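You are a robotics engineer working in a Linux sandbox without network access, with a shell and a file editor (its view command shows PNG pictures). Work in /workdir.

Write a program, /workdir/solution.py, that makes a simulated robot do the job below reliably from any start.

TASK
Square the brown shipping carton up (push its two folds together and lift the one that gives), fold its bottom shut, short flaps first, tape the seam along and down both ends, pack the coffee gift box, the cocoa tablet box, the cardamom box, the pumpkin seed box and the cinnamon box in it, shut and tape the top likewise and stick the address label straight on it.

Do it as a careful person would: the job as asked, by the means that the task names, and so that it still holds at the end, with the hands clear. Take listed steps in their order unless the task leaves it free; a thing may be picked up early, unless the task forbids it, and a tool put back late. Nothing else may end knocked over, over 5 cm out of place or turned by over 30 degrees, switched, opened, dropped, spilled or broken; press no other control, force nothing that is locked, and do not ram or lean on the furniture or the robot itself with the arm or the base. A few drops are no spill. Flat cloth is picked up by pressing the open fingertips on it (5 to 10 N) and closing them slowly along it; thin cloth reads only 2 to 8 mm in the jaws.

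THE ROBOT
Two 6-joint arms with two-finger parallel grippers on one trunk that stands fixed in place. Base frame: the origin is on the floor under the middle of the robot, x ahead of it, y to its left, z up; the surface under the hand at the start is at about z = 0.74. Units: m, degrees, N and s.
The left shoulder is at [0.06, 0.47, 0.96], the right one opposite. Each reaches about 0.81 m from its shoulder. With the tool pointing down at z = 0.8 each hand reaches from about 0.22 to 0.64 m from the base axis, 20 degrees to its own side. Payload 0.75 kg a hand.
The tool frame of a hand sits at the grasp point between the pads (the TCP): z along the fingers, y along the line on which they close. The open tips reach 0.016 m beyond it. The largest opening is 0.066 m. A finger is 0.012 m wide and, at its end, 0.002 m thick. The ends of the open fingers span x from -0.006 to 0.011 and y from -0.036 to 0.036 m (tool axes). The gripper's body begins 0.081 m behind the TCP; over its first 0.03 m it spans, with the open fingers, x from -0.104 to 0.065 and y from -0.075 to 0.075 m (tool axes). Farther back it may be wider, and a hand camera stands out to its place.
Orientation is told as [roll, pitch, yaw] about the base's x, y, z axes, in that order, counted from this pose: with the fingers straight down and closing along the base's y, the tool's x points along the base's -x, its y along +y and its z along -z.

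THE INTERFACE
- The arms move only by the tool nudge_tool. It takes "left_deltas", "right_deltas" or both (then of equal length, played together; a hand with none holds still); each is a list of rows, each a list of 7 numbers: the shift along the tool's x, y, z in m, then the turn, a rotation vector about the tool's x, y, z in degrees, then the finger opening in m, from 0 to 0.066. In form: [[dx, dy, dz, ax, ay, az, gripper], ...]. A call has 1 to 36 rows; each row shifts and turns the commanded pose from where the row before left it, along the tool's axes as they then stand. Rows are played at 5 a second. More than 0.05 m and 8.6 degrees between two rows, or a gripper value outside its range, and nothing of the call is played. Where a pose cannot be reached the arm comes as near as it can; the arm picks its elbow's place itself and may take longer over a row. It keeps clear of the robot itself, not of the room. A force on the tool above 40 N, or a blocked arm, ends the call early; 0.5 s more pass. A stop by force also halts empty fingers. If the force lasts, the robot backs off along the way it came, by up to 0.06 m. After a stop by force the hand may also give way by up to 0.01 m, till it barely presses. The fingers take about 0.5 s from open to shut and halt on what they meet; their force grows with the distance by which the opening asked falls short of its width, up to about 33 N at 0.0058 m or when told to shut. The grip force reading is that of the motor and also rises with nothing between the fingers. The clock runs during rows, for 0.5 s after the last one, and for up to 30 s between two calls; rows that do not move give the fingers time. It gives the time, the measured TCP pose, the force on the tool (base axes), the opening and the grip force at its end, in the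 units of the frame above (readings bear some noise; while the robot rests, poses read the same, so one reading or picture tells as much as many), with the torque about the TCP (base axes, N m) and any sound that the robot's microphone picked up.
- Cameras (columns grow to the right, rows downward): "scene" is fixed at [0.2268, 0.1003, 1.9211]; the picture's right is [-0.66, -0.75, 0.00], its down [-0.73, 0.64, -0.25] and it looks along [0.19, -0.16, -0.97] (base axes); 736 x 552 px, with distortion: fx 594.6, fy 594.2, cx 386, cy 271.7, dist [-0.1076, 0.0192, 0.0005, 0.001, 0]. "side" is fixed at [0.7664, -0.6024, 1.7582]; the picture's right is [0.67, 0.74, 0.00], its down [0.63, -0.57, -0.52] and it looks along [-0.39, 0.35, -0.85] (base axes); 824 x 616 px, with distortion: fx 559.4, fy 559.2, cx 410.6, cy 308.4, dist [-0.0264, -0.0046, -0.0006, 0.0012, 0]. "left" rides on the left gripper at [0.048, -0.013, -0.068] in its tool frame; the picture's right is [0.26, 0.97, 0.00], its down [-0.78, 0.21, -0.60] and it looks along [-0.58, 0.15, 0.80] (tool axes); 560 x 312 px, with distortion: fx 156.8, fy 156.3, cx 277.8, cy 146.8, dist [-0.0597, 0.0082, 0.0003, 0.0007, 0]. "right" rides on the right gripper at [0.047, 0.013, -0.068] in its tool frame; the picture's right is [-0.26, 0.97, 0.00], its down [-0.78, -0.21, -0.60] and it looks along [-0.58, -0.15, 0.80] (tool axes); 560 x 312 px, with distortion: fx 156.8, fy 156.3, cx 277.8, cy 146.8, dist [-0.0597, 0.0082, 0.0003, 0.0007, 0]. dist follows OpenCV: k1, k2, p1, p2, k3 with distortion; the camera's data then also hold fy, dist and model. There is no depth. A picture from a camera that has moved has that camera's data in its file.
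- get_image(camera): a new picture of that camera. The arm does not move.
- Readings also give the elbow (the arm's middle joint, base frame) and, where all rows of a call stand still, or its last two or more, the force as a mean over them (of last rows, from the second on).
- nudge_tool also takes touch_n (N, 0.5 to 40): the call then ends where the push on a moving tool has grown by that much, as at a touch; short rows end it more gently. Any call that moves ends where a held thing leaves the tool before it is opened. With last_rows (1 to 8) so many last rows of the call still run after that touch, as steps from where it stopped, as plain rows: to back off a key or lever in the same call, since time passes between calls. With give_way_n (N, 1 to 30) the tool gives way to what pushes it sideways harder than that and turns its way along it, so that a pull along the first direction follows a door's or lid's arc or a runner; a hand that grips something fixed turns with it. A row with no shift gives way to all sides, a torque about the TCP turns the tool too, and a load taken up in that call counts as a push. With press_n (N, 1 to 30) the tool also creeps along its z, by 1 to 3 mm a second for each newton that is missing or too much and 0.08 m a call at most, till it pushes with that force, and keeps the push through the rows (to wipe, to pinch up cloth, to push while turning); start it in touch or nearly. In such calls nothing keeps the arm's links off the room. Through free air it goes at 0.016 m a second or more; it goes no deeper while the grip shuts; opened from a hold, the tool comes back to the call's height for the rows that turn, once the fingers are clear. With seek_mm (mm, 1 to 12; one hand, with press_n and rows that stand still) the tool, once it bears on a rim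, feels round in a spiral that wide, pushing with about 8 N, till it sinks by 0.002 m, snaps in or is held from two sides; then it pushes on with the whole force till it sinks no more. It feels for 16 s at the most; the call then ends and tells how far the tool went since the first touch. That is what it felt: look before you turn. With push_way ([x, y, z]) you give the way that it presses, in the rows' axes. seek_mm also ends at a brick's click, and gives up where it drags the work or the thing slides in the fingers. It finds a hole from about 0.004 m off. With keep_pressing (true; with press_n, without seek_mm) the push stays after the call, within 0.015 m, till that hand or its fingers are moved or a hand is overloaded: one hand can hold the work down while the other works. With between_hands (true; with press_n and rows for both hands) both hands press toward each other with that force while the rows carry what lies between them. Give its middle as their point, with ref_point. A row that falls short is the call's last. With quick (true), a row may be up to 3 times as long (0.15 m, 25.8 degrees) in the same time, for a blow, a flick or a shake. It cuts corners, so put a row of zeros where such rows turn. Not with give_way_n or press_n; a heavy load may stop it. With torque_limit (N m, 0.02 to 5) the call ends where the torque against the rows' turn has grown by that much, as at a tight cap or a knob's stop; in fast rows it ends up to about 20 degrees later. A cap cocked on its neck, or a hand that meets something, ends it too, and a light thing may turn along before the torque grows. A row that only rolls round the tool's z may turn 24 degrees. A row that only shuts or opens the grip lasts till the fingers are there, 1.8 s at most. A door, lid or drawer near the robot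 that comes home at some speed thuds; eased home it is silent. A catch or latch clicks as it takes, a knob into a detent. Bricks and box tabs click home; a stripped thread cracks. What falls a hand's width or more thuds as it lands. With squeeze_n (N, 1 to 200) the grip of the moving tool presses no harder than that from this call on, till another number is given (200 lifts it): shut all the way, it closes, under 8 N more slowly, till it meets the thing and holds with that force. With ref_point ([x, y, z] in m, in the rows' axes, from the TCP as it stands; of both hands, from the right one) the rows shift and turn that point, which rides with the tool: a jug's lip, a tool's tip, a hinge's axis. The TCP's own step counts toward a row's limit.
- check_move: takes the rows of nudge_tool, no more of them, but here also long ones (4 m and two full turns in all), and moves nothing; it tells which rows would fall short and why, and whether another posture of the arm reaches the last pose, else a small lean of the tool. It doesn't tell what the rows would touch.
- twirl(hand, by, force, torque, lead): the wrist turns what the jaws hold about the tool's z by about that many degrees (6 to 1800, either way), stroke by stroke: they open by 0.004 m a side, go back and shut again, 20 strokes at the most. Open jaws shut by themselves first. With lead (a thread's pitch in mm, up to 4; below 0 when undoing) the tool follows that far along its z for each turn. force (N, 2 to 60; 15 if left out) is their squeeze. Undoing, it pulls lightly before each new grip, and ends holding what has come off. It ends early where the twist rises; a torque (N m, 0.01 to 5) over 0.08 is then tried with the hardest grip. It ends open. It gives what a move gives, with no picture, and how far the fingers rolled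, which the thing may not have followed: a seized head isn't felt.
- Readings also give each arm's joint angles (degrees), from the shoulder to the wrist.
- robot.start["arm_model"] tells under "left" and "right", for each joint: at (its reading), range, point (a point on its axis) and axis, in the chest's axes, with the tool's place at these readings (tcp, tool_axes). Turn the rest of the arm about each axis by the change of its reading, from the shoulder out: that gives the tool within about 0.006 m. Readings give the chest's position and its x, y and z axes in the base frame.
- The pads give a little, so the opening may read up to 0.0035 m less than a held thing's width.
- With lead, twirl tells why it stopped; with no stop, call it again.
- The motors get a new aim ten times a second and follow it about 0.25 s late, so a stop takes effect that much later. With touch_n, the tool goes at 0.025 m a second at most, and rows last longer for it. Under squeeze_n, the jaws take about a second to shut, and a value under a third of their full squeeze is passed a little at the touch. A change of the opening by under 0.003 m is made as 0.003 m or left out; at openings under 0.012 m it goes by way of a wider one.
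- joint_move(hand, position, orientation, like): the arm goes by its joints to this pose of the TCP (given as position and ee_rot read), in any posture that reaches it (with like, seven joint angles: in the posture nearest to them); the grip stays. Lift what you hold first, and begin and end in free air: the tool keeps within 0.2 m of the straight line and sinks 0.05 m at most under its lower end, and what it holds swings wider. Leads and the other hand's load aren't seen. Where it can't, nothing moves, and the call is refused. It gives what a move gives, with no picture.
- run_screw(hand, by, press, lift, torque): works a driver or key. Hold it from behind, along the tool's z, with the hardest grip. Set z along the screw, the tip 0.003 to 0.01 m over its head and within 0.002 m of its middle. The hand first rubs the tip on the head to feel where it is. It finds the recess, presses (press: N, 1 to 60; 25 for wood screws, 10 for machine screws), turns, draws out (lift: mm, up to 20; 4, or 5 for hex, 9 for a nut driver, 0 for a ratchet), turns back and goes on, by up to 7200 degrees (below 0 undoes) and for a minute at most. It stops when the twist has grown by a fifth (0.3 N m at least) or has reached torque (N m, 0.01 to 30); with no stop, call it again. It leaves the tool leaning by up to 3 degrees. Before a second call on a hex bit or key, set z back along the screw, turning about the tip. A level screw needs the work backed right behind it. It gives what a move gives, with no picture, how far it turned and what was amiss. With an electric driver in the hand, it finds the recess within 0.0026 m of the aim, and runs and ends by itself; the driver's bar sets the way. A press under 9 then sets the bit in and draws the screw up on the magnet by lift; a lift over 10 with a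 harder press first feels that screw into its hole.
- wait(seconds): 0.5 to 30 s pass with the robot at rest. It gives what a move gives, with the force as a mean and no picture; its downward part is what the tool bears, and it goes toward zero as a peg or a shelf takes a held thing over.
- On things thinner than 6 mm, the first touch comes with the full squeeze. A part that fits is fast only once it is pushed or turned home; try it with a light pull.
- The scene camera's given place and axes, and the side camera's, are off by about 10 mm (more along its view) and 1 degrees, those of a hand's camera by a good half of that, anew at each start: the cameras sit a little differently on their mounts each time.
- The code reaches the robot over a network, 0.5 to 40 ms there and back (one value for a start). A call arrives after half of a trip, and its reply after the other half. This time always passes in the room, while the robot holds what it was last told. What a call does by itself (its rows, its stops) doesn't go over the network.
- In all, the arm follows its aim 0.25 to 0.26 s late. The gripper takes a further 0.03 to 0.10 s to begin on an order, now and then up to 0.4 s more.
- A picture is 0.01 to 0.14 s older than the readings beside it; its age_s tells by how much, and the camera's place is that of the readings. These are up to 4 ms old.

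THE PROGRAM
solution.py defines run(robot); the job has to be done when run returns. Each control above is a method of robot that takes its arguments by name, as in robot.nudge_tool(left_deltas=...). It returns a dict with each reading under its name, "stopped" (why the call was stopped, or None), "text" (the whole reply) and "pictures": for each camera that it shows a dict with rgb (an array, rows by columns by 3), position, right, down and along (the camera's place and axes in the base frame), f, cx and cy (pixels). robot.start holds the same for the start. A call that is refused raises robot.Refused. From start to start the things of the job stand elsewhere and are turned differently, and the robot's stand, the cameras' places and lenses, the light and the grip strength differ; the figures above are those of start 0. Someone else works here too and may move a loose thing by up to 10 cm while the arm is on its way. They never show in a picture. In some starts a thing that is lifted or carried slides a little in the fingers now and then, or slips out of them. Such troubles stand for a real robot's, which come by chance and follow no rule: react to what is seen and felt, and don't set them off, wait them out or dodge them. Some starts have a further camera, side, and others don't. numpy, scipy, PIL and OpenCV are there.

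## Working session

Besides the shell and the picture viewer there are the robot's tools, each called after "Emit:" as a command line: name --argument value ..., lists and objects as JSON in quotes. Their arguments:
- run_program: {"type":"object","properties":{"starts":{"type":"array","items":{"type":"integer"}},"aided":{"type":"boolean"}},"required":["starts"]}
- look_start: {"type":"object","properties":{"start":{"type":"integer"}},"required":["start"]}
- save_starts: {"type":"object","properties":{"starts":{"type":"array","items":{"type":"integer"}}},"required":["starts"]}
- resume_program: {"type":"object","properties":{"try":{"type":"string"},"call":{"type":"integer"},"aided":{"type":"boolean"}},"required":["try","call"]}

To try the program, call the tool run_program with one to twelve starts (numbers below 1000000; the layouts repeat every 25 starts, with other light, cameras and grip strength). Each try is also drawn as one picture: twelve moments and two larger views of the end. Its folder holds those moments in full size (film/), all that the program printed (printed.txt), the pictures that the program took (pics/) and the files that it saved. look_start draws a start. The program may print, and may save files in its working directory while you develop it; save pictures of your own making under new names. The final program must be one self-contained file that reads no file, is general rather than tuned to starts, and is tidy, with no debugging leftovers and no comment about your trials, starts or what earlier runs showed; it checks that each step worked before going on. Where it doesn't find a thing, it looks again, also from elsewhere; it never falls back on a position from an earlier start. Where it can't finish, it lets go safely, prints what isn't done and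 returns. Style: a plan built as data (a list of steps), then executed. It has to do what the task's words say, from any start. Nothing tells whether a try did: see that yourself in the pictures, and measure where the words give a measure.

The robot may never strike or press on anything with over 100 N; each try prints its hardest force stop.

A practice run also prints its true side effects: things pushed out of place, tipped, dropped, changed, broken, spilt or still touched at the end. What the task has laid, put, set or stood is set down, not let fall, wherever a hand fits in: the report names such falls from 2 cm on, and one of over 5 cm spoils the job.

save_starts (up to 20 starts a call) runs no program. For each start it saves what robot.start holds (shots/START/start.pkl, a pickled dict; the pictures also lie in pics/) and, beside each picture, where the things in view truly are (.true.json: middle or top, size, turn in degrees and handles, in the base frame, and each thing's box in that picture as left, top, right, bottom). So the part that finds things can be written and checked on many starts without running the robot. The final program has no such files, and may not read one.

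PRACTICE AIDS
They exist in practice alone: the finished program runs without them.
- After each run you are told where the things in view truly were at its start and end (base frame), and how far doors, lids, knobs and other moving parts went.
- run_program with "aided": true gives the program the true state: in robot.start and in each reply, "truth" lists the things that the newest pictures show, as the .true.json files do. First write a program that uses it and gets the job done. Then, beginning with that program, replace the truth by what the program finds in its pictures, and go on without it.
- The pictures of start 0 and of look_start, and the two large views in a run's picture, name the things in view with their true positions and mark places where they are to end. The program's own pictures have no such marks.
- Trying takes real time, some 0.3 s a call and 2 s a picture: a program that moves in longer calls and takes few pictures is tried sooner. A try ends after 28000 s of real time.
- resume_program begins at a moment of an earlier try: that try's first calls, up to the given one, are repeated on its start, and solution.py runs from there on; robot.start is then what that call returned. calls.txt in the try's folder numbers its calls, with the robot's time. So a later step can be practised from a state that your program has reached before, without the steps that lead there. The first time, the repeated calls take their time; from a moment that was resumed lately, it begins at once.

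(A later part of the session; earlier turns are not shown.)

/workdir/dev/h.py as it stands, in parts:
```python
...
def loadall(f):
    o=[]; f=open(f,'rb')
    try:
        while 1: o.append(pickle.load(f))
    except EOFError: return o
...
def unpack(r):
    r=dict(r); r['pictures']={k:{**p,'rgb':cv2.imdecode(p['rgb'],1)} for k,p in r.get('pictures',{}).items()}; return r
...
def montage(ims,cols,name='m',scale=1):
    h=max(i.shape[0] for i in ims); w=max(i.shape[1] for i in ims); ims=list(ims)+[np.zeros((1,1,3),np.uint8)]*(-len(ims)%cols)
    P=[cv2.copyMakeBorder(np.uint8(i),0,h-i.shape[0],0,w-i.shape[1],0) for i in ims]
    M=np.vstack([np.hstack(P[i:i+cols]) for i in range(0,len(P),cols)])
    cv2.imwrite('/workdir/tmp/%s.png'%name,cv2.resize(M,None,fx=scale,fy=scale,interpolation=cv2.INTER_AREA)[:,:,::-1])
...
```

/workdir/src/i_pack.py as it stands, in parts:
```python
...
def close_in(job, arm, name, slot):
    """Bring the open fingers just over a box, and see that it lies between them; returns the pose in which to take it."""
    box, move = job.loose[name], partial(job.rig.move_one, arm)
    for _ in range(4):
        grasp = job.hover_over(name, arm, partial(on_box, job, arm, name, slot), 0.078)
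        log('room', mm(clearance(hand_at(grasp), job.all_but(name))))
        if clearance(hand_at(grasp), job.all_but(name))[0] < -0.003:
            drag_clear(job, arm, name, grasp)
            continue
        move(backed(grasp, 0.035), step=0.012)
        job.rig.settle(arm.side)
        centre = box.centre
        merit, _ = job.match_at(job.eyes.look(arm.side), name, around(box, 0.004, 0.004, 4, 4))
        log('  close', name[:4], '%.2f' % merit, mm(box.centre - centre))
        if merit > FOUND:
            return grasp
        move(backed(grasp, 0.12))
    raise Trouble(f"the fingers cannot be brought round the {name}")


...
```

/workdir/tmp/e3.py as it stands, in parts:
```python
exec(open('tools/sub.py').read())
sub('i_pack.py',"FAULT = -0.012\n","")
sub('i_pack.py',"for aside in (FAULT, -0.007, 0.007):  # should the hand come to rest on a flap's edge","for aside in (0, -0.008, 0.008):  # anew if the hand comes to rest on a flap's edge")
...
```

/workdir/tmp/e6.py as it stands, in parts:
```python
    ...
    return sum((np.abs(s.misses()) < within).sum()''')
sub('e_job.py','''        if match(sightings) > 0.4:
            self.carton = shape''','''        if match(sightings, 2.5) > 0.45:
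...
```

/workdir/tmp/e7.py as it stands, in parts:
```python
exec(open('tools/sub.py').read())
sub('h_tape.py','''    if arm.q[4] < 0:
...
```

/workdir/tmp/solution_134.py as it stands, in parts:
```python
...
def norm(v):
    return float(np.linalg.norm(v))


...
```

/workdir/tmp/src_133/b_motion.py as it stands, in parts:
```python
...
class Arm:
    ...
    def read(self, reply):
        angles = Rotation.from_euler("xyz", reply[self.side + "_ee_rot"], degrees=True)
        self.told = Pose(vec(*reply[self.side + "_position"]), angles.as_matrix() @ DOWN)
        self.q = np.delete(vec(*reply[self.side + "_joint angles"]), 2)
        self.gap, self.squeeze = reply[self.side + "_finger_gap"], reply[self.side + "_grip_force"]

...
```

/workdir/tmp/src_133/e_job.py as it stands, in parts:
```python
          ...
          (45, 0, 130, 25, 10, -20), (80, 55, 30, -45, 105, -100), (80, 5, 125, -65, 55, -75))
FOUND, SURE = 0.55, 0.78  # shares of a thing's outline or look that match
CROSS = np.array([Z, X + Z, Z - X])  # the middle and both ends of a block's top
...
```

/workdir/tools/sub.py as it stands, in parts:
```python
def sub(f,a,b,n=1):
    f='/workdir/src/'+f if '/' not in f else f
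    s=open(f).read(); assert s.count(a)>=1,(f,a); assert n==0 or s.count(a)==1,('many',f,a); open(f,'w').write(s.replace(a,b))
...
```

Emit:
run_program --starts '[5002,5006,5012,5014,5016,4020]' --aided true

```text
start 5002: the program ran to its end; ended at 802 s after 360 calls; force stops 0; side effects: none; picture: runs/136_start5002/film.png
truly, at the start (base frame, m): coffee gift box middle [0.315, 0.504, 0.76], turned -21.0 degrees; brown shipping carton inside top [0.324, 0.075, 0.828], turned -73.0 degrees; cocoa tablet box middle [0.334, 0.319, 0.758], turned 65.0 degrees; cardamom box middle [0.447, 0.506, 0.755], turned 154.0 degrees; pumpkin seed box middle [0.375, -0.475, 0.756], turned 9.0 degrees; cinnamon box middle [0.662, -0.408, 0.754], turned -152.0 degrees; address label middle [0.55, 0.378, 0.815], turned -71.0 degrees; brown shipping carton back bottom flap middle [0.328, -0.102, 0.752], turned to 0.0 degrees (shut 90.0, open 0.0); brown shipping carton right bottom flap middle [0.342, -0.134, 0.745], turned to -0.0 degrees (shut 90.0, open 0.0); brown shipping carton front bottom flap middle [0.277, 0.06, 0.742], turned to 0.0 degrees (shut 90.0, open 0.0); brown shipping carton back wall middle [0.417, -0.074, 0.752], turned to 178.0 degrees (shut 90.0, open 0.0); brown shipping carton left bottom flap middle [0.27, 0.095, 0.749], turned to 0.0 degrees (shut 90.0, open 0.0); brown shipping carton left wall middle [0.356, 0.122, 0.749], turned to 2.0 degrees (shut 90.0, open 0.0); brown shipping carton left top flap middle [0.442, 0.149, 0.749], turned to 0.0 degrees (shut 90.0, open 0.0); brown shipping carton front top flap middle [0.456, 0.117, 0.742], turned to 0.0 degrees (shut 90.0, open 0.0); brown shipping carton back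 top flap middle [0.507, -0.045, 0.752], turned to 0.0 degrees (shut 90.0, open 0.0)
truly, at the end (base frame, m): brown shipping carton middle [0.361, -0.078, 0.792], turned 158.0 degrees; coffee gift box middle [0.43, -0.065, 0.767], turned 71.0 degrees; brown shipping carton inside top [0.393, 0.002, 0.748], turned 158.0 degrees; cocoa tablet box middle [0.324, -0.017, 0.765], turned 72.0 degrees; cardamom box middle [0.369, 0.064, 0.762], turned 69.0 degrees; pumpkin seed box middle [0.463, 0.027, 0.763], turned -112.0 degrees; cinnamon box middle [0.459, 0.016, 0.793], turned -113.0 degrees; address label middle [0.55, 0.378, 0.815], turned -71.0 degrees
truly, parts that move: brown shipping carton back bottom flap turns from 90 (shut) to 0 (open) degrees: 0 at the start, -6.9 to 90.4 on the way, 90 at the end; brown shipping carton right bottom flap turns from 90 (shut) to 0 (open) degrees: -0 at the start, -0 to 172 on the way, 89.8 at the end; brown shipping carton front bottom flap turns from 90 (shut) to 0 (open) degrees: 0 at the start, -1.2 to 90.3 on the way, 90.1 at the end; brown shipping carton back wall turns from 90 (shut) to 0 (open) degrees: 178 at the start, 45 to 178 on the way, 88 at the end; brown shipping carton left bottom flap turns from 90 (shut) to 0 (open) degrees: 0 at the start, -0.8 to 172 on the way, 89.8 at the end; brown shipping carton left wall turns from 90 (shut) to 0 (open) degrees: 2 at the start, 2 to 135 on the way, 92 at the end; brown shipping carton left top flap turns from 90 (shut) to 0 (open) degrees: 0 at the start, -1.4 to 1.2 on the way, 1.2 at the end; brown shipping carton front top flap turns from 90 (shut) to 0 (open) degrees: 0 at the start, -0.6 to 2.8 on the way, 1.4 at the end

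start 5006: the program ran to its end; ended at 690 s after 299 calls; force stops 0; side effects: none; picture: runs/136_start5006/film.png
truly, at the start (base frame, m): brown shipping carton middle [0.399, 0.03, 0.742], turned -85.0 degrees; coffee gift box middle [0.574, 0.467, 0.76], turned 129.0 degrees; brown shipping carton inside top [0.354, 0.026, 0.828], turned -85.0 degrees; cocoa tablet box middle [0.499, 0.29, 0.758], turned -141.0 degrees; cardamom box middle [0.347, 0.216, 0.755], turned 150.0 degrees; pumpkin seed box middle [0.345, -0.498, 0.756], turned -31.0 degrees; cinnamon box middle [0.619, -0.498, 0.754], turned -128.0 degrees; address label middle [0.639, 0.298, 0.815], turned -62.0 degrees; brown shipping carton back bottom flap middle [0.321, -0.148, 0.752], turned to 0.0 degrees (shut 90.0, open 0.0); brown shipping carton back wall middle [0.414, -0.139, 0.752], turned to 178.0 degrees (shut 90.0, open 0.0); brown shipping carton front bottom flap middle [0.305, 0.022, 0.742], turned to 0.0 degrees (shut 90.0, open 0.0); brown shipping carton left top flap middle [0.485, 0.074, 0.749], turned to 0.0 degrees (shut 90.0, open 0.0); brown shipping carton back top flap middle [0.508, -0.13, 0.752], turned to 0.0 degrees (shut 90.0, open 0.0); brown shipping carton left bottom flap middle [0.306, 0.057, 0.749], turned to 0.0 degrees (shut 90.0, open 0.0); brown shipping carton left wall middle [0.395, 0.065, 0.749], turned to 2.0 degrees (shut 90.0, open 0.0); label feeder middle [0.662, 0.31, 0.777], turned -62.0 degrees
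truly, at the end (base frame, m): brown shipping carton middle [0.375, -0.082, 0.792], turned 158.0 degrees; coffee gift box middle [0.441, -0.069, 0.767], turned 74.0 degrees; brown shipping carton inside top [0.407, -0.001, 0.748], turned 158.0 degrees; cocoa tablet box middle [0.341, -0.027, 0.765], turned 69.0 degrees; cardamom box middle [0.382, 0.055, 0.762], turned 68.0 degrees; pumpkin seed box middle [0.477, 0.017, 0.763], turned 70.0 degrees; cinnamon box middle [0.473, 0.006, 0.793], turned -112.0 degrees; address label middle [0.639, 0.298, 0.815], turned -62.0 degrees
truly, parts that move: brown shipping carton back bottom flap turns from 90 (shut) to 0 (open) degrees: 0 at the start, -4.3 to 90.3 on the way, 90.1 at the end; brown shipping carton back wall turns from 90 (shut) to 0 (open) degrees: 178 at the start, 45 to 178 on the way, 88 at the end; brown shipping carton front bottom flap turns from 90 (shut) to 0 (open) degrees: 0 at the start, -1.4 to 90.3 on the way, 90.1 at the end; brown shipping carton left top flap turns from 90 (shut) to 0 (open) degrees: 0 at the start, -1.3 to 0.7 on the way, 0.7 at the end; brown shipping carton back top flap turns from 90 (shut) to 0 (open) degrees: 0 at the start, -0.4 to 1.9 on the way, 0.9 at the end; brown shipping carton left bottom flap turns from 90 (shut) to 0 (open) degrees: 0 at the start, -0.6 to 172 on the way, 89.9 at the end; brown shipping carton left wall turns from 90 (shut) to 0 (open) degrees: 2 at the start, 2 to 135 on the way, 92 at the end; brown shipping carton front top flap turns from 90 (shut) to 0 (open) degrees: 0 at the start, -1.2 to 3.2 on the way, -1.2 at the end

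start 5012: the program ran to its end; ended at 716 s after 312 calls; force stops 0; side effects: none; picture: runs/136_start5012/film.png
truly, at the start (base frame, m): coffee gift box middle [0.357, 0.344, 0.76], turned 16.0 degrees; brown shipping carton inside top [0.425, 0.165, 0.828], turned -90.0 degrees; cocoa tablet box middle [0.371, 0.611, 0.758], turned 53.0 degrees; cardamom box middle [0.412, 0.487, 0.755], turned -128.0 degrees; pumpkin seed box middle [0.323, -0.393, 0.756], turned -79.0 degrees; cinnamon box middle [0.589, -0.378, 0.754], turned -156.0 degrees; address label middle [0.58, 0.41, 0.815], turned -90.0 degrees; brown shipping carton back bottom flap middle [0.376, -0.005, 0.752], turned to 0.0 degrees (shut 90.0, open 0.0); brown shipping carton right bottom flap middle [0.38, -0.04, 0.745], turned to -0.0 degrees (shut 90.0, open 0.0); brown shipping carton back wall middle [0.47, -0.005, 0.752], turned to 178.0 degrees (shut 90.0, open 0.0); brown shipping carton front bottom flap middle [0.376, 0.165, 0.742], turned to 0.0 degrees (shut 90.0, open 0.0); brown shipping carton right wall middle [0.47, -0.04, 0.745], turned to 2.0 degrees (shut 90.0, open 0.0); brown shipping carton left bottom flap middle [0.38, 0.2, 0.749], turned to 0.0 degrees (shut 90.0, open 0.0); brown shipping carton left wall middle [0.47, 0.2, 0.749], turned to 2.0 degrees (shut 90.0, open 0.0); brown shipping carton back top flap middle [0.564, -0.005, 0.752], turned to 0.0 degrees (shut 90.0, open 0.0); label feeder middle [0.606, 0.41, 0.777], turned -90.0 degrees
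truly, at the end (base frame, m): brown shipping carton middle [0.374, -0.076, 0.792], turned 159.0 degrees; coffee gift box middle [0.442, -0.058, 0.767], turned -111.0 degrees; brown shipping carton inside top [0.406, 0.005, 0.748], turned 159.0 degrees; cocoa tablet box middle [0.335, -0.012, 0.765], turned 73.0 degrees; cardamom box middle [0.385, 0.064, 0.762], turned -112.0 degrees; pumpkin seed box middle [0.471, 0.029, 0.763], turned 66.0 degrees; cinnamon box middle [0.471, 0.017, 0.793], turned -113.0 degrees; address label middle [0.58, 0.41, 0.815], turned -90.0 degrees
truly, parts that move: brown shipping carton back bottom flap turns from 90 (shut) to 0 (open) degrees: 0 at the start, -6.2 to 90.3 on the way, 90.1 at the end; brown shipping carton right bottom flap turns from 90 (shut) to 0 (open) degrees: -0 at the start, -0.8 to 172 on the way, 89.9 at the end; brown shipping carton back wall turns from 90 (shut) to 0 (open) degrees: 178 at the start, 45 to 178 on the way, 88 at the end; brown shipping carton front bottom flap turns from 90 (shut) to 0 (open) degrees: 0 at the start, -1.4 to 90.3 on the way, 90.2 at the end; brown shipping carton right wall turns from 90 (shut) to 0 (open) degrees: 2 at the start, 2 to 135 on the way, 92 at the end; brown shipping carton left bottom flap turns from 90 (shut) to 0 (open) degrees: 0 at the start, -0.8 to 172 on the way, 89.9 at the end; brown shipping carton left wall turns from 90 (shut) to 0 (open) degrees: 2 at the start, 2 to 135 on the way, 92 at the end; brown shipping carton back top flap turns from 90 (shut) to 0 (open) degrees: 0 at the start, -0.9 to 2.1 on the way, -0.9 at the end

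start 5014: the program ran to its end; ended at 802 s after 378 calls; force stops 0; side effects: none; picture: runs/136_start5014/film.png
truly, at the start (base frame, m): brown shipping carton middle [0.47, 0.065, 0.742], turned -90.0 degrees; coffee gift box middle [0.348, 0.309, 0.76], turned -66.0 degrees; brown shipping carton inside top [0.425, 0.065, 0.828], turned -90.0 degrees; cocoa tablet box middle [0.344, 0.411, 0.758], turned 107.0 degrees; cardamom box middle [0.481, 0.485, 0.755], turned -56.0 degrees; pumpkin seed box middle [0.365, -0.539, 0.756], turned 101.0 degrees; cinnamon box middle [0.563, -0.525, 0.754], turned -74.0 degrees; address label middle [0.58, 0.31, 0.815], turned -90.0 degrees; brown shipping carton back bottom flap middle [0.376, -0.105, 0.752], turned to 0.0 degrees (shut 90.0, open 0.0); brown shipping carton back wall middle [0.47, -0.105, 0.752], turned to 178.0 degrees (shut 90.0, open 0.0); brown shipping carton front bottom flap middle [0.376, 0.065, 0.742], turned to 0.0 degrees (shut 90.0, open 0.0); brown shipping carton left bottom flap middle [0.38, 0.1, 0.749], turned to 0.0 degrees (shut 90.0, open 0.0); brown shipping carton back top flap middle [0.564, -0.105, 0.752], turned to 0.0 degrees (shut 90.0, open 0.0); red tape gun middle [0.479, -0.328, 0.769], turned 5.0 degrees; brown shipping carton left wall middle [0.47, 0.1, 0.749], turned to 2.0 degrees (shut 90.0, open 0.0); brown shipping carton front top flap middle [0.564, 0.065, 0.742], turned to 0.0 degrees (shut 90.0, open 0.0)
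truly, at the end (base frame, m): brown shipping carton middle [0.369, -0.086, 0.792], turned 158.0 degrees; coffee gift box middle [0.441, -0.077, 0.767], turned 72.0 degrees; brown shipping carton inside top [0.402, -0.005, 0.748], turned 158.0 degrees; cocoa tablet box middle [0.332, -0.029, 0.765], turned 69.0 degrees; cardamom box middle [0.379, 0.051, 0.762], turned -112.0 degrees; pumpkin seed box middle [0.472, 0.013, 0.763], turned -114.0 degrees; cinnamon box middle [0.465, 0.003, 0.793], turned -114.0 degrees; address label middle [0.58, 0.31, 0.815], turned -90.0 degrees
truly, parts that move: brown shipping carton back bottom flap turns from 90 (shut) to 0 (open) degrees: 0 at the start, -6.3 to 90.3 on the way, 90 at the end; brown shipping carton back wall turns from 90 (shut) to 0 (open) degrees: 178 at the start, 45 to 178 on the way, 88 at the end; brown shipping carton front bottom flap turns from 90 (shut) to 0 (open) degrees: 0 at the start, -0.9 to 90.3 on the way, 90.1 at the end; brown shipping carton left bottom flap turns from 90 (shut) to 0 (open) degrees: 0 at the start, -0.5 to 172 on the way, 89.8 at the end; brown shipping carton back top flap turns from 90 (shut) to 0 (open) degrees: 0 at the start, -2.3 to 1.9 on the way, 0.8 at the end; brown shipping carton left wall turns from 90 (shut) to 0 (open) degrees: 2 at the start, 2 to 135 on the way, 92 at the end; brown shipping carton front top flap turns from 90 (shut) to 0 (open) degrees: 0 at the start, -1 to 3.6 on the way, 0 at the end; brown shipping carton left top flap turns from 90 (shut) to 0 (open) degrees: 0 at the start, -1.3 to 1.2 on the way, 1.2 at the end
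Trouble: the fingers cannot be brought round the cinnamon box

start 5016: the program ran to its end; ended at 743 s after 325 calls; force stops 0; side effects: none; picture: runs/136_start5016/film.png
truly, at the start (base frame, m): brown shipping carton middle [0.374, 0.001, 0.742], turned -74.0 degrees; coffee gift box middle [0.381, 0.206, 0.76], turned -5.0 degrees; brown shipping carton inside top [0.331, -0.012, 0.828], turned -74.0 degrees; cocoa tablet box middle [0.325, 0.39, 0.758], turned -107.0 degrees; cardamom box middle [0.499, 0.313, 0.755], turned -7.0 degrees; pumpkin seed box middle [0.536, -0.598, 0.756], turned -63.0 degrees; cinnamon box middle [0.38, -0.523, 0.754], turned -90.0 degrees; address label middle [0.625, 0.279, 0.815], turned -125.0 degrees; brown shipping carton left top flap middle [0.45, 0.059, 0.749], turned to 0.0 degrees (shut 90.0, open 0.0); brown shipping carton left wall middle [0.364, 0.034, 0.749], turned to 2.0 degrees (shut 90.0, open 0.0); brown shipping carton back bottom flap middle [0.331, -0.189, 0.752], turned to 0.0 degrees (shut 90.0, open 0.0); brown shipping carton front top flap middle [0.464, 0.027, 0.742], turned to 0.0 degrees (shut 90.0, open 0.0); brown shipping carton left bottom flap middle [0.277, 0.009, 0.749], turned to 0.0 degrees (shut 90.0, open 0.0); brown shipping carton front bottom flap middle [0.283, -0.025, 0.742], turned to 0.0 degrees (shut 90.0, open 0.0); brown shipping carton right bottom flap middle [0.344, -0.221, 0.745], turned to -0.0 degrees (shut 90.0, open 0.0); brown shipping carton back wall middle [0.421, -0.163, 0.752], turned to 178.0 degrees (shut 90.0, open 0.0)
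truly, at the end (base frame, m): brown shipping carton middle [0.38, -0.079, 0.792], turned 158.0 degrees; coffee gift box middle [0.456, -0.067, 0.767], turned 73.0 degrees; brown shipping carton inside top [0.413, 0.001, 0.748], turned 158.0 degrees; cocoa tablet box middle [0.347, -0.022, 0.765], turned -111.0 degrees; cardamom box middle [0.388, 0.055, 0.762], turned 67.0 degrees; pumpkin seed box middle [0.486, 0.02, 0.763], turned -112.0 degrees; cinnamon box middle [0.476, 0.009, 0.793], turned 69.0 degrees; address label middle [0.625, 0.279, 0.815], turned -125.0 degrees
truly, parts that move: brown shipping carton left top flap turns from 90 (shut) to 0 (open) degrees: 0 at the start, -1.3 to 0.3 on the way, 0.3 at the end; brown shipping carton left wall turns from 90 (shut) to 0 (open) degrees: 2 at the start, 2 to 135 on the way, 92 at the end; brown shipping carton back bottom flap turns from 90 (shut) to 0 (open) degrees: 0 at the start, -5.3 to 90.3 on the way, 90 at the end; brown shipping carton front top flap turns from 90 (shut) to 0 (open) degrees: 0 at the start, -0.8 to 3.1 on the way, 1.4 at the end; brown shipping carton left bottom flap turns from 90 (shut) to 0 (open) degrees: 0 at the start, -0.4 to 172 on the way, 89.8 at the end; brown shipping carton front bottom flap turns from 90 (shut) to 0 (open) degrees: 0 at the start, -1.4 to 90.3 on the way, 90.1 at the end; brown shipping carton right bottom flap turns from 90 (shut) to 0 (open) degrees: -0 at the start, -0.4 to 172 on the way, 89.8 at the end; brown shipping carton back wall turns from 90 (shut) to 0 (open) degrees: 178 at the start, 45 to 178 on the way, 88 at the end

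start 4020: the program ran to its end; ended at 714 s after 319 calls; force stops 0; side effects: none; picture: runs/136_start4020/film.png
truly, at the start (base frame, m): brown shipping carton middle [0.47, 0.115, 0.742], turned -90.0 degrees; coffee gift box middle [0.381, 0.304, 0.76], turned -93.0 degrees; brown shipping carton inside top [0.425, 0.115, 0.828], turned -90.0 degrees; cocoa tablet box middle [0.365, 0.39, 0.758], turned -90.0 degrees; cardamom box middle [0.564, 0.488, 0.755], turned 156.0 degrees; pumpkin seed box middle [0.386, -0.456, 0.756], turned -98.0 degrees; cinnamon box middle [0.561, -0.448, 0.754], turned 89.0 degrees; address label middle [0.58, 0.36, 0.815], turned -90.0 degrees; brown shipping carton back bottom flap middle [0.376, -0.055, 0.752], turned to 0.0 degrees (shut 90.0, open 0.0); label feeder middle [0.606, 0.36, 0.777], turned -90.0 degrees; brown shipping carton back wall middle [0.47, -0.055, 0.752], turned to 178.0 degrees (shut 90.0, open 0.0); brown shipping carton front bottom flap middle [0.376, 0.115, 0.742], turned to 0.0 degrees (shut 90.0, open 0.0); brown shipping carton left wall middle [0.47, 0.15, 0.749], turned to 2.0 degrees (shut 90.0, open 0.0); brown shipping carton left bottom flap middle [0.38, 0.15, 0.749], turned to 0.0 degrees (shut 90.0, open 0.0); brown shipping carton back top flap middle [0.564, -0.055, 0.752], turned to 0.0 degrees (shut 90.0, open 0.0); brown shipping carton left top flap middle [0.56, 0.15, 0.749], turned to 0.0 degrees (shut 90.0, open 0.0)
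truly, at the end (base frame, m): brown shipping carton middle [0.373, -0.081, 0.792], turned 157.0 degrees; coffee gift box middle [0.442, -0.073, 0.767], turned 70.0 degrees; brown shipping carton inside top [0.407, -0.001, 0.748], turned 157.0 degrees; cocoa tablet box middle [0.336, -0.026, 0.765], turned -112.0 degrees; cardamom box middle [0.382, 0.057, 0.762], turned 67.0 degrees; pumpkin seed box middle [0.475, 0.014, 0.763], turned 67.0 degrees; cinnamon box middle [0.474, 0.001, 0.793], turned 71.0 degrees; address label middle [0.58, 0.36, 0.815], turned -90.0 degrees
truly, parts that move: brown shipping carton back bottom flap turns from 90 (shut) to 0 (open) degrees: 0 at the start, -5.6 to 90.3 on the way, 90.1 at the end; brown shipping carton back wall turns from 90 (shut) to 0 (open) degrees: 178 at the start, 45 to 178 on the way, 88 at the end; brown shipping carton front bottom flap turns from 90 (shut) to 0 (open) degrees: 0 at the start, -2.4 to 90.3 on the way, 90.1 at the end; brown shipping carton left wall turns from 90 (shut) to 0 (open) degrees: 2 at the start, 2 to 135 on the way, 92 at the end; brown shipping carton left bottom flap turns from 90 (shut) to 0 (open) degrees: 0 at the start, -1 to 172 on the way, 89.8 at the end; brown shipping carton back top flap turns from 90 (shut) to 0 (open) degrees: 0 at the start, -0.2 to 1.8 on the way, 0.6 at the end; brown shipping carton left top flap turns from 90 (shut) to 0 (open) degrees: 0 at the start, -1.4 to 1.2 on the way, 1.2 at the end; brown shipping carton front top flap turns from 90 (shut) to 0 (open) degrees: 0 at the start, -1.2 to 4.7 on the way, 0.6 at the end
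```

```bash
cd /workdir && for r in runs/136_*; do echo $r $(grep -h "  close" $r/log.txt | sed 's/  close//; s/  */ /g' | tr '\n' ';'); done; sed -n '/MARK.*pack_box_cinn/,$p' runs/136_start5014/log.txt | grep -v "seen" | cut -c1-150 | head -40
```

```text
runs/136_start4020 coff 0.82 [ 1 -1 0]; coco 0.79 [0 0 0]; card 0.91 [0 0 0]; pump 0.87 [0 0 0]; cinn 0.58 [-1 0 0];
runs/136_start5002 coff 0.00 [-12 -12 0]; coff 0.86 [ 0 -1 0]; coco 0.85 [0 0 0]; card 0.94 [0 0 0]; pump 0.82 [1 0 0]; cinn 0.66 [1 1 0];
runs/136_start5006 coff 0.80 [0 0 0]; coco 0.65 [1 0 0]; card 0.92 [0 0 0]; pump 0.86 [-1 0 0]; cinn 0.70 [-1 1 0];
runs/136_start5012 coff 0.71 [0 1 0]; coco 0.75 [0 1 0]; card 0.81 [1 1 0]; pump 0.87 [0 1 0]; cinn 0.80 [0 0 0];
runs/136_start5014 coff 0.86 [0 0 0]; coco 0.05 [-11 12 0]; coco 0.83 [0 0 0]; card 0.94 [0 0 0]; pump 0.85 [0 0 0]; cinn 0.50 [-1 -1 0]; cinn 0.54 [-1 0 0]; cinn 0.52 [-1 -1 0]; cinn 0.50 [-2 0 0]; cinn 0.55 [-2 0 0];
runs/136_start5016 coff 0.78 [1 0 0]; coco 0.77 [0 0 0]; card 0.81 [2 0 0]; pump 0.82 [-2 0 0]; cinn 0.82 [-1 0 0];
MARK 307 pack_box_cinn
  confirm 313 cinn hand 0.75
  over 313 cinn [ 559 -518] 197 err [-6 -1] 0.6
room [90]
  close cinn 0.50 [-1 -1  0]
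  confirm 322 cinn hand 0.75
  over 322 cinn [ 559 -518] 197 err [-6 -1] 0.6
room [90]
  close cinn 0.54 [-1  0  0]
  confirm 332 cinn hand 0.76
  over 332 cinn [ 559 -518] 197 err [-6 -1] 0.6
room [90]
  close cinn 0.52 [-1 -1  0]
  confirm 342 cinn hand 0.76
  over 342 cinn [ 559 -518] 197 err [-6 -1] 0.6
room [90]
  close cinn 0.50 [-2  0  0]
TROUBLE 347 pack_box_cinn the fingers cannot be brought round the cinnamon box
at 347 STALE th=92 c [404   1 792] yaw=-22.0 tilt=0 roll=180 bb=90 lag [-5 -3  3] [ 0  1 -4]
PRINT Trouble: the fingers cannot be brought round the cinnamon box
MARK 347 let_go
done 0s 351 STALE th=92 c [404   1 792] yaw=-22.0 tilt=0 roll=180 bb=90 lag [-5 -3  3] [4 3 0]
MARK 351 review
done 4s 356 STALE th=92 c [404   1 792] yaw=-22.0 tilt=0 roll=180 lag [-4 -2  2] [ 1  3 -2]
MARK 356 pack_box_cinn
  confirm 362 cinn hand 0.77
  over 362 cinn [ 559 -518] 197 err [-6 -1] 0.6
room [90]
  close cinn 0.55 [-2  0  0]
   cinn lifted 369 hand [-13   1  12] tilt 1 lag [ 2  1 -7] gap 0.0381
   cinn over 372 hand [-8  2 15] tilt 18 at [-30  12 239] yaw -1 lag [ 0 -1 -4] gap 0.0381
   cinn in 373 hand [-9  1 15] tilt 16 at [-55  32  64] yaw -1 slid [-3  2] lag [ 2 -2  4] gap 0.0381
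   cinn down 374 hand [-10   1  15] tilt 17 at [-55  32  54] yaw -1 slid [-3  2] lag [ 2 -2  6] gap 0.0381
   cinn open 375 hand [-6  2 22] tilt 0 at [-55  36  46] yaw -2 slid [-3  2] lag [ 2 -2  5] gap 0.0561
   cinn out 376 hand [ 39 -33 204] tilt 0 at [-55  36  46] yaw -2 slid [-3  2] lag [ 1 -3 -3] gap 0.0561
  confirm 378 cinn scene 0.00
done 2s 378 STALE th=92 c [404   1 792] yaw=-22.0 tilt=0 roll=180 bb=90 lag [-5 -2  2] [1 0 2]
MARK 378 end
```

```bash
cd /workdir && cat > tmp/cl.py <<'EOF'
exec(open('/workdir/dev/h.py').read())
import re
ims=[]
for run in ('136_start5014','136_start4020','136_start5002','136_start5006'):
    R=[(n,r) for n,k,r in loadall('/workdir/runs/%s/replies.pkl'%run) if k=='get_image' and 'right' in r['pictures']]
    n,r=R[-1]; ims.append(unpack(r)['pictures']['right']['rgb'])
montage(ims,2,scale=0.8)
EOF
python tmp/cl.py; sed -n 150,173p src/d_things.py
```

```text
def top_colours(view, box, places):
    """For each place, the colours that the view has where the cells of the box's top would be."""
    top = box.blocks[0]
    face = grid(np.linspace(-0.85, 0.85, 13), np.linspace(-0.8, 0.8, 7)) @ top[1:3] @ rot_z(box.yaw) + (top[0, 2] + top[3, 2]) * Z
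    soft = cv2.GaussianBlur(view.colours, (0, 0), 0.0025 * view.focal[0] / norm(view.eye - top[0]))
    return np.concatenate([view.sample(soft, view.project(laid(face, places[at:at + 200]))) for at in range(0, len(places), 200)])


def correlation(colours, look, strips):
    """How well each of the colour patterns goes with the look, when so many strips of them are levelled out one by one."""
    seen, known = (pattern.reshape(len(pattern), strips, -1, 3) for pattern in (colours, look[None]))
    seen, known = (pattern - pattern.mean(2, keepdims=True) for pattern in (seen, known))
    return np.maximum((seen * known).sum((1, 2, 3)), 0) / np.sqrt((seen ** 2).sum((1, 2, 3)) * (known ** 2).sum() + 1e-3)


def search(views, shape, places, grain, reaches=(8, 4, 3)):
    """Put the shape at that one of the places which suits the views best, and fit it there; returns its match."""
    if not len(places):
        return 0
    put(shape, places[np.argmax(sum(likelihoods(view, shape, places, grain) for view in views))])
    return match(fit([(view, shape) for view in views], [shape], reaches))
```

View /workdir/tmp/m.png

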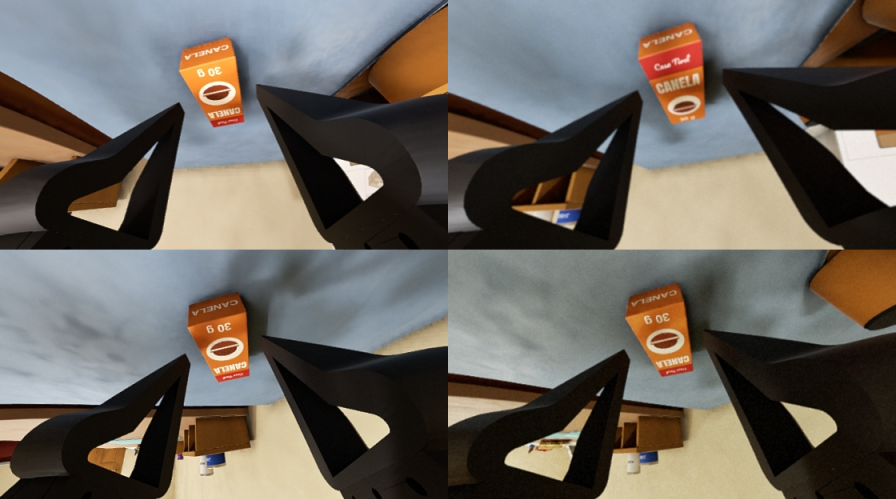

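```bash
cd /workdir && python - <<'EOF'
exec(open('tools/sub.py').read())
sub('i_pack.py','''        if merit > FOUND:
            return grasp
''','''        if merit > GLIMPSED and norm(box.centre - centre) < 0.007:
            return grasp
''')
sub('e_job.py','FOUND, SURE = 0.55, 0.78','GLIMPSED, FOUND, SURE = 0.2, 0.55, 0.78')
EOF
python tools/build.py && diff tmp/solution_134.py solution.py; grep -n "def centre" -A3 src/*.py
```

```text
undefined set()
unused set()
unread attributes set()
2125 lines; longest 142
990c990
< FOUND, SURE = 0.55, 0.78  # shares of a thing's outline or look that match
---
> GLIMPSED, FOUND, SURE = 0.2, 0.55, 0.78  # shares of a thing's outline or look that match
1737a1738,1755
> def close_in(job, arm, name, slot):
>     """Bring the open fingers just over a box, and see that it lies between them; returns the pose in which to take it."""
>     box, move = job.loose[name], partial(job.rig.move_one, arm)
>     for _ in range(4):
>         grasp = job.hover_over(name, arm, partial(on_box, job, arm, name, slot), 0.078)
>         if clearance(hand_at(grasp), job.all_but(name))[0] < -0.003:
>             drag_clear(job, arm, name, grasp)
>             continue
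>         move(backed(grasp, 0.035), step=0.012)
>         job.rig.settle(arm.side)
>         centre = box.centre
>         merit, _ = job.match_at(job.eyes.look(arm.side), name, around(box, 0.004, 0.004, 4, 4))
>         if merit > GLIMPSED and norm(box.centre - centre) < 0.007:
>             return grasp
>         move(backed(grasp, 0.12))
>     raise Trouble(f"the fingers cannot be brought round the {name}")
> 
> 
1740,1741c1758,1759
<     rig, box = job.rig, job.loose[name]
<     arm, size = rig.left if box.centre[1] > 0 else rig.right, BOXES[name].size
---
>     rig = job.rig
>     arm, size = rig.left if job.loose[name].centre[1] > 0 else rig.right, BOXES[name].size
1743,1749c1761
<     for _ in range(3):
<         grasp = job.hover_over(name, arm, partial(on_box, job, arm, name, slot), 0.078)
<         if clearance(hand_at(grasp), job.all_but(name))[0] > -0.003:
<             break
<         drag_clear(job, arm, name, grasp)
<     move(backed(grasp, 0.035), step=0.012)
<     rig.settle(arm.side)
---
>     grasp = close_in(job, arm, name, slot)
src/c_sight.py:132:    def centre(self):
src/c_sight.py-133-        return flat(self.value)
src/c_sight.py-134-
src/c_sight.py-135-    @property
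```

Emit:
run_program --starts '[6023,6000,6002,6004,6006,6008,6011,6013,6014,6016,6019,6022]'

```text
start 6023: the program ran to its end; ended at 871 s after 357 calls; force stops 0; side effects: none; picture: runs/137_start6023/film.png
truly, at the start (base frame, m): coffee gift box middle [0.448, 0.207, 0.76], turned 108.0 degrees; brown shipping carton inside top [0.425, 0.015, 0.828], turned -90.0 degrees; cocoa tablet box middle [0.479, 0.324, 0.758], turned 45.0 degrees; cardamom box middle [0.384, 0.423, 0.755], turned -172.0 degrees; pumpkin seed box middle [0.338, -0.568, 0.756], turned 60.0 degrees; cinnamon box middle [0.554, -0.558, 0.754], turned -162.0 degrees; address label middle [0.58, 0.26, 0.815], turned -90.0 degrees; brown shipping carton back bottom flap middle [0.376, -0.155, 0.752], turned to 0.0 degrees (shut 90.0, open 0.0); brown shipping carton right bottom flap middle [0.38, -0.19, 0.745], turned to -0.0 degrees (shut 90.0, open 0.0); brown shipping carton back wall middle [0.47, -0.155, 0.752], turned to 178.0 degrees (shut 90.0, open 0.0); brown shipping carton front bottom flap middle [0.376, 0.015, 0.742], turned to 0.0 degrees (shut 90.0, open 0.0); brown shipping carton right wall middle [0.47, -0.19, 0.745], turned to 2.0 degrees (shut 90.0, open 0.0); brown shipping carton left bottom flap middle [0.38, 0.05, 0.749], turned to 0.0 degrees (shut 90.0, open 0.0); brown shipping carton left wall middle [0.47, 0.05, 0.749], turned to 2.0 degrees (shut 90.0, open 0.0); brown shipping carton back top flap middle [0.564, -0.155, 0.752], turned to 0.0 degrees (shut 90.0, open 0.0); brown shipping carton right top flap middle [0.56, -0.19, 0.745], turned to -0.0 degrees (shut 90.0, open 0.0)
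truly, at the end (base frame, m): brown shipping carton middle [0.372, -0.08, 0.792], turned 158.0 degrees; coffee gift box middle [0.449, 0.221, 0.76], turned 106.0 degrees; brown shipping carton inside top [0.405, 0.001, 0.748], turned 158.0 degrees; cocoa tablet box middle [0.479, 0.324, 0.758], turned 45.0 degrees; cardamom box middle [0.384, 0.423, 0.755], turned -172.0 degrees; pumpkin seed box middle [0.338, -0.568, 0.756], turned 60.0 degrees; cinnamon box middle [0.554, -0.558, 0.754], turned -162.0 degrees; address label middle [0.58, 0.26, 0.815], turned -90.0 degrees
truly, parts that move: brown shipping carton back bottom flap turns from 90 (shut) to 0 (open) degrees: 0 at the start, -5.8 to 90.4 on the way, 90.2 at the end; brown shipping carton right bottom flap turns from 90 (shut) to 0 (open) degrees: -0 at the start, -0.4 to 172 on the way, 89.9 at the end; brown shipping carton back wall turns from 90 (shut) to 0 (open) degrees: 178 at the start, 45 to 178 on the way, 88 at the end; brown shipping carton front bottom flap turns from 90 (shut) to 0 (open) degrees: 0 at the start, -1.4 to 90.3 on the way, 90.2 at the end; brown shipping carton right wall turns from 90 (shut) to 0 (open) degrees: 2 at the start, 2 to 135 on the way, 92 at the end; brown shipping carton left bottom flap turns from 90 (shut) to 0 (open) degrees: 0 at the start, -0.9 to 172 on the way, 89.9 at the end; brown shipping carton left wall turns from 90 (shut) to 0 (open) degrees: 2 at the start, 2 to 135 on the way, 92 at the end; brown shipping carton back top flap turns from 90 (shut) to 0 (open) degrees: 0 at the start, -0.1 to 1.7 on the way, 1.4 at the end
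Trouble: the coffee gift box is not to be found
Trouble: the coffee gift box is not to be found
Trouble: the coffee gift box is not to be found
Trouble: the coffee gift box is not to be found
Not done: pack the coffee gift box; pack the cocoa tablet box; pack the cardamom box; pack the pumpkin seed box; pack the cinnamon box; shut and tape the top; stick the label on; rub the label on; have the tape gun lie in its place

start 6000: the program ran to its end; ended at 1111 s after 461 calls; force stops 0; side effects: none; picture: runs/137_start6000/film.png
truly, at the start (base frame, m): coffee gift box middle [0.403, 0.417, 0.76], turned -174.0 degrees; brown shipping carton inside top [0.425, -0.035, 0.828], turned -90.0 degrees; cocoa tablet box middle [0.345, 0.258, 0.758], turned -48.0 degrees; cardamom box middle [0.481, 0.371, 0.755], turned 174.0 degrees; pumpkin seed box middle [0.378, -0.599, 0.756], turned -132.0 degrees; cinnamon box middle [0.569, -0.592, 0.754], turned 11.0 degrees; address label middle [0.58, 0.21, 0.815], turned -90.0 degrees; brown shipping carton left bottom flap middle [0.38, 0.0, 0.749], turned to 0.0 degrees (shut 90.0, open 0.0); brown shipping carton back bottom flap middle [0.376, -0.205, 0.752], turned to 0.0 degrees (shut 90.0, open 0.0); brown shipping carton front bottom flap middle [0.376, -0.035, 0.742], turned to 0.0 degrees (shut 90.0, open 0.0); brown shipping carton left wall middle [0.47, 0.0, 0.749], turned to 2.0 degrees (shut 90.0, open 0.0); brown shipping carton right bottom flap middle [0.38, -0.24, 0.745], turned to -0.0 degrees (shut 90.0, open 0.0); brown shipping carton back wall middle [0.47, -0.205, 0.752], turned to 178.0 degrees (shut 90.0, open 0.0); label feeder middle [0.606, 0.21, 0.777], turned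 -90.0 degrees; brown shipping carton right wall middle [0.47, -0.24, 0.745], turned to 2.0 degrees (shut 90.0, open 0.0); brown shipping carton left top flap middle [0.56, 0.0, 0.749], turned to 0.0 degrees (shut 90.0, open 0.0)
truly, at the end (base frame, m): brown shipping carton middle [0.4, -0.12, 0.792], turned 157.0 degrees; coffee gift box middle [0.473, -0.11, 0.767], turned -110.0 degrees; brown shipping carton inside top [0.433, -0.04, 0.748], turned 157.0 degrees; cardamom box middle [0.408, 0.02, 0.762], turned -111.0 degrees; pumpkin seed box middle [0.501, -0.019, 0.763], turned 66.0 degrees; cinnamon box middle [0.5, -0.023, 0.793], turned -113.0 degrees; address label middle [0.453, -0.004, 0.845], turned -113.0 degrees; red tape gun middle [0.477, -0.443, 0.769], turned -13.0 degrees
truly, parts that move: brown shipping carton left bottom flap turns from 90 (shut) to 0 (open) degrees: 0 at the start, -1.3 to 172 on the way, 89.7 at the end; brown shipping carton back bottom flap turns from 90 (shut) to 0 (open) degrees: 0 at the start, -5.7 to 90.3 on the way, 90 at the end; brown shipping carton front bottom flap turns from 90 (shut) to 0 (open) degrees: 0 at the start, -1.5 to 90.3 on the way, 90 at the end; brown shipping carton left wall turns from 90 (shut) to 0 (open) degrees: 2 at the start, 2 to 135 on the way, 92 at the end; brown shipping carton right bottom flap turns from 90 (shut) to 0 (open) degrees: -0 at the start, -0 to 172 on the way, 89.7 at the end; brown shipping carton back wall turns from 90 (shut) to 0 (open) degrees: 178 at the start, 45 to 178 on the way, 88 at the end; brown shipping carton right wall turns from 90 (shut) to 0 (open) degrees: 2 at the start, 2 to 135 on the way, 92 at the end; brown shipping carton left top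 flap turns from 90 (shut) to 0 (open) degrees: 0 at the start, -1.4 to 106.2 on the way, 89.9 at the end
The carton is packed, taped and labelled.

start 6002: the program ran to its end; ended at 1163 s after 489 calls; force stops 0; side effects: none; picture: runs/137_start6002/film.png
truly, at the start (base frame, m): brown shipping carton middle [0.366, 0.089, 0.742], turned -73.0 degrees; coffee gift box middle [0.315, 0.504, 0.76], turned -21.0 degrees; brown shipping carton inside top [0.324, 0.075, 0.828], turned -73.0 degrees; cocoa tablet box middle [0.334, 0.319, 0.758], turned 65.0 degrees; cardamom box middle [0.447, 0.506, 0.755], turned 154.0 degrees; pumpkin seed box middle [0.375, -0.475, 0.756], turned 9.0 degrees; cinnamon box middle [0.662, -0.408, 0.754], turned -152.0 degrees; address label middle [0.55, 0.378, 0.815], turned -71.0 degrees; label feeder middle [0.575, 0.387, 0.777], turned -71.0 degrees; brown shipping carton left top flap middle [0.442, 0.149, 0.749], turned to 0.0 degrees (shut 90.0, open 0.0); brown shipping carton back bottom flap middle [0.328, -0.102, 0.752], turned to 0.0 degrees (shut 90.0, open 0.0); brown shipping carton right bottom flap middle [0.342, -0.134, 0.745], turned to -0.0 degrees (shut 90.0, open 0.0); brown shipping carton left wall middle [0.356, 0.122, 0.749], turned to 2.0 degrees (shut 90.0, open 0.0); brown shipping carton front bottom flap middle [0.277, 0.06, 0.742], turned to 0.0 degrees (shut 90.0, open 0.0); brown shipping carton back wall middle [0.417, -0.074, 0.752], turned to 178.0 degrees (shut 90.0, open 0.0); brown shipping carton front top flap middle [0.456, 0.117, 0.742], turned to 0.0 degrees (shut 90.0, open 0.0)
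truly, at the end (base frame, m): brown shipping carton middle [0.35, -0.11, 0.792], turned 157.0 degrees; coffee gift box middle [0.421, -0.098, 0.767], turned 71.0 degrees; brown shipping carton inside top [0.384, -0.03, 0.748], turned 157.0 degrees; cocoa tablet box middle [0.315, -0.053, 0.765], turned 69.0 degrees; cardamom box middle [0.362, 0.027, 0.762], turned 70.0 degrees; pumpkin seed box middle [0.453, -0.009, 0.763], turned -110.0 degrees; cinnamon box middle [0.449, -0.016, 0.793], turned -108.0 degrees; address label middle [0.402, 0.005, 0.845], turned -112.0 degrees
truly, parts that move: brown shipping carton left top flap turns from 90 (shut) to 0 (open) degrees: 0 at the start, -1.3 to 108.5 on the way, 90 at the end; brown shipping carton back bottom flap turns from 90 (shut) to 0 (open) degrees: 0 at the start, -8.2 to 90.4 on the way, 90 at the end; brown shipping carton right bottom flap turns from 90 (shut) to 0 (open) degrees: -0 at the start, -0.7 to 172 on the way, 89.7 at the end; brown shipping carton left wall turns from 90 (shut) to 0 (open) degrees: 2 at the start, 2 to 135 on the way, 92 at the end; brown shipping carton front bottom flap turns from 90 (shut) to 0 (open) degrees: 0 at the start, -1 to 90.3 on the way, 90 at the end; brown shipping carton back wall turns from 90 (shut) to 0 (open) degrees: 178 at the start, 45 to 178 on the way, 88 at the end; brown shipping carton front top flap turns from 90 (shut) to 0 (open) degrees: 0 at the start, -2.8 to 90.3 on the way, 90.1 at the end; brown shipping carton back top flap turns from 90 (shut) to 0 (open) degrees: 0 at the start, -2.4 to 90.3 on the way, 90.3 at the end
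The carton is packed, taped and labelled.

start 6004: the program ran to its end; ended at 1177 s after 494 calls; force stops 0; side effects: none; picture: runs/137_start6004/film.png
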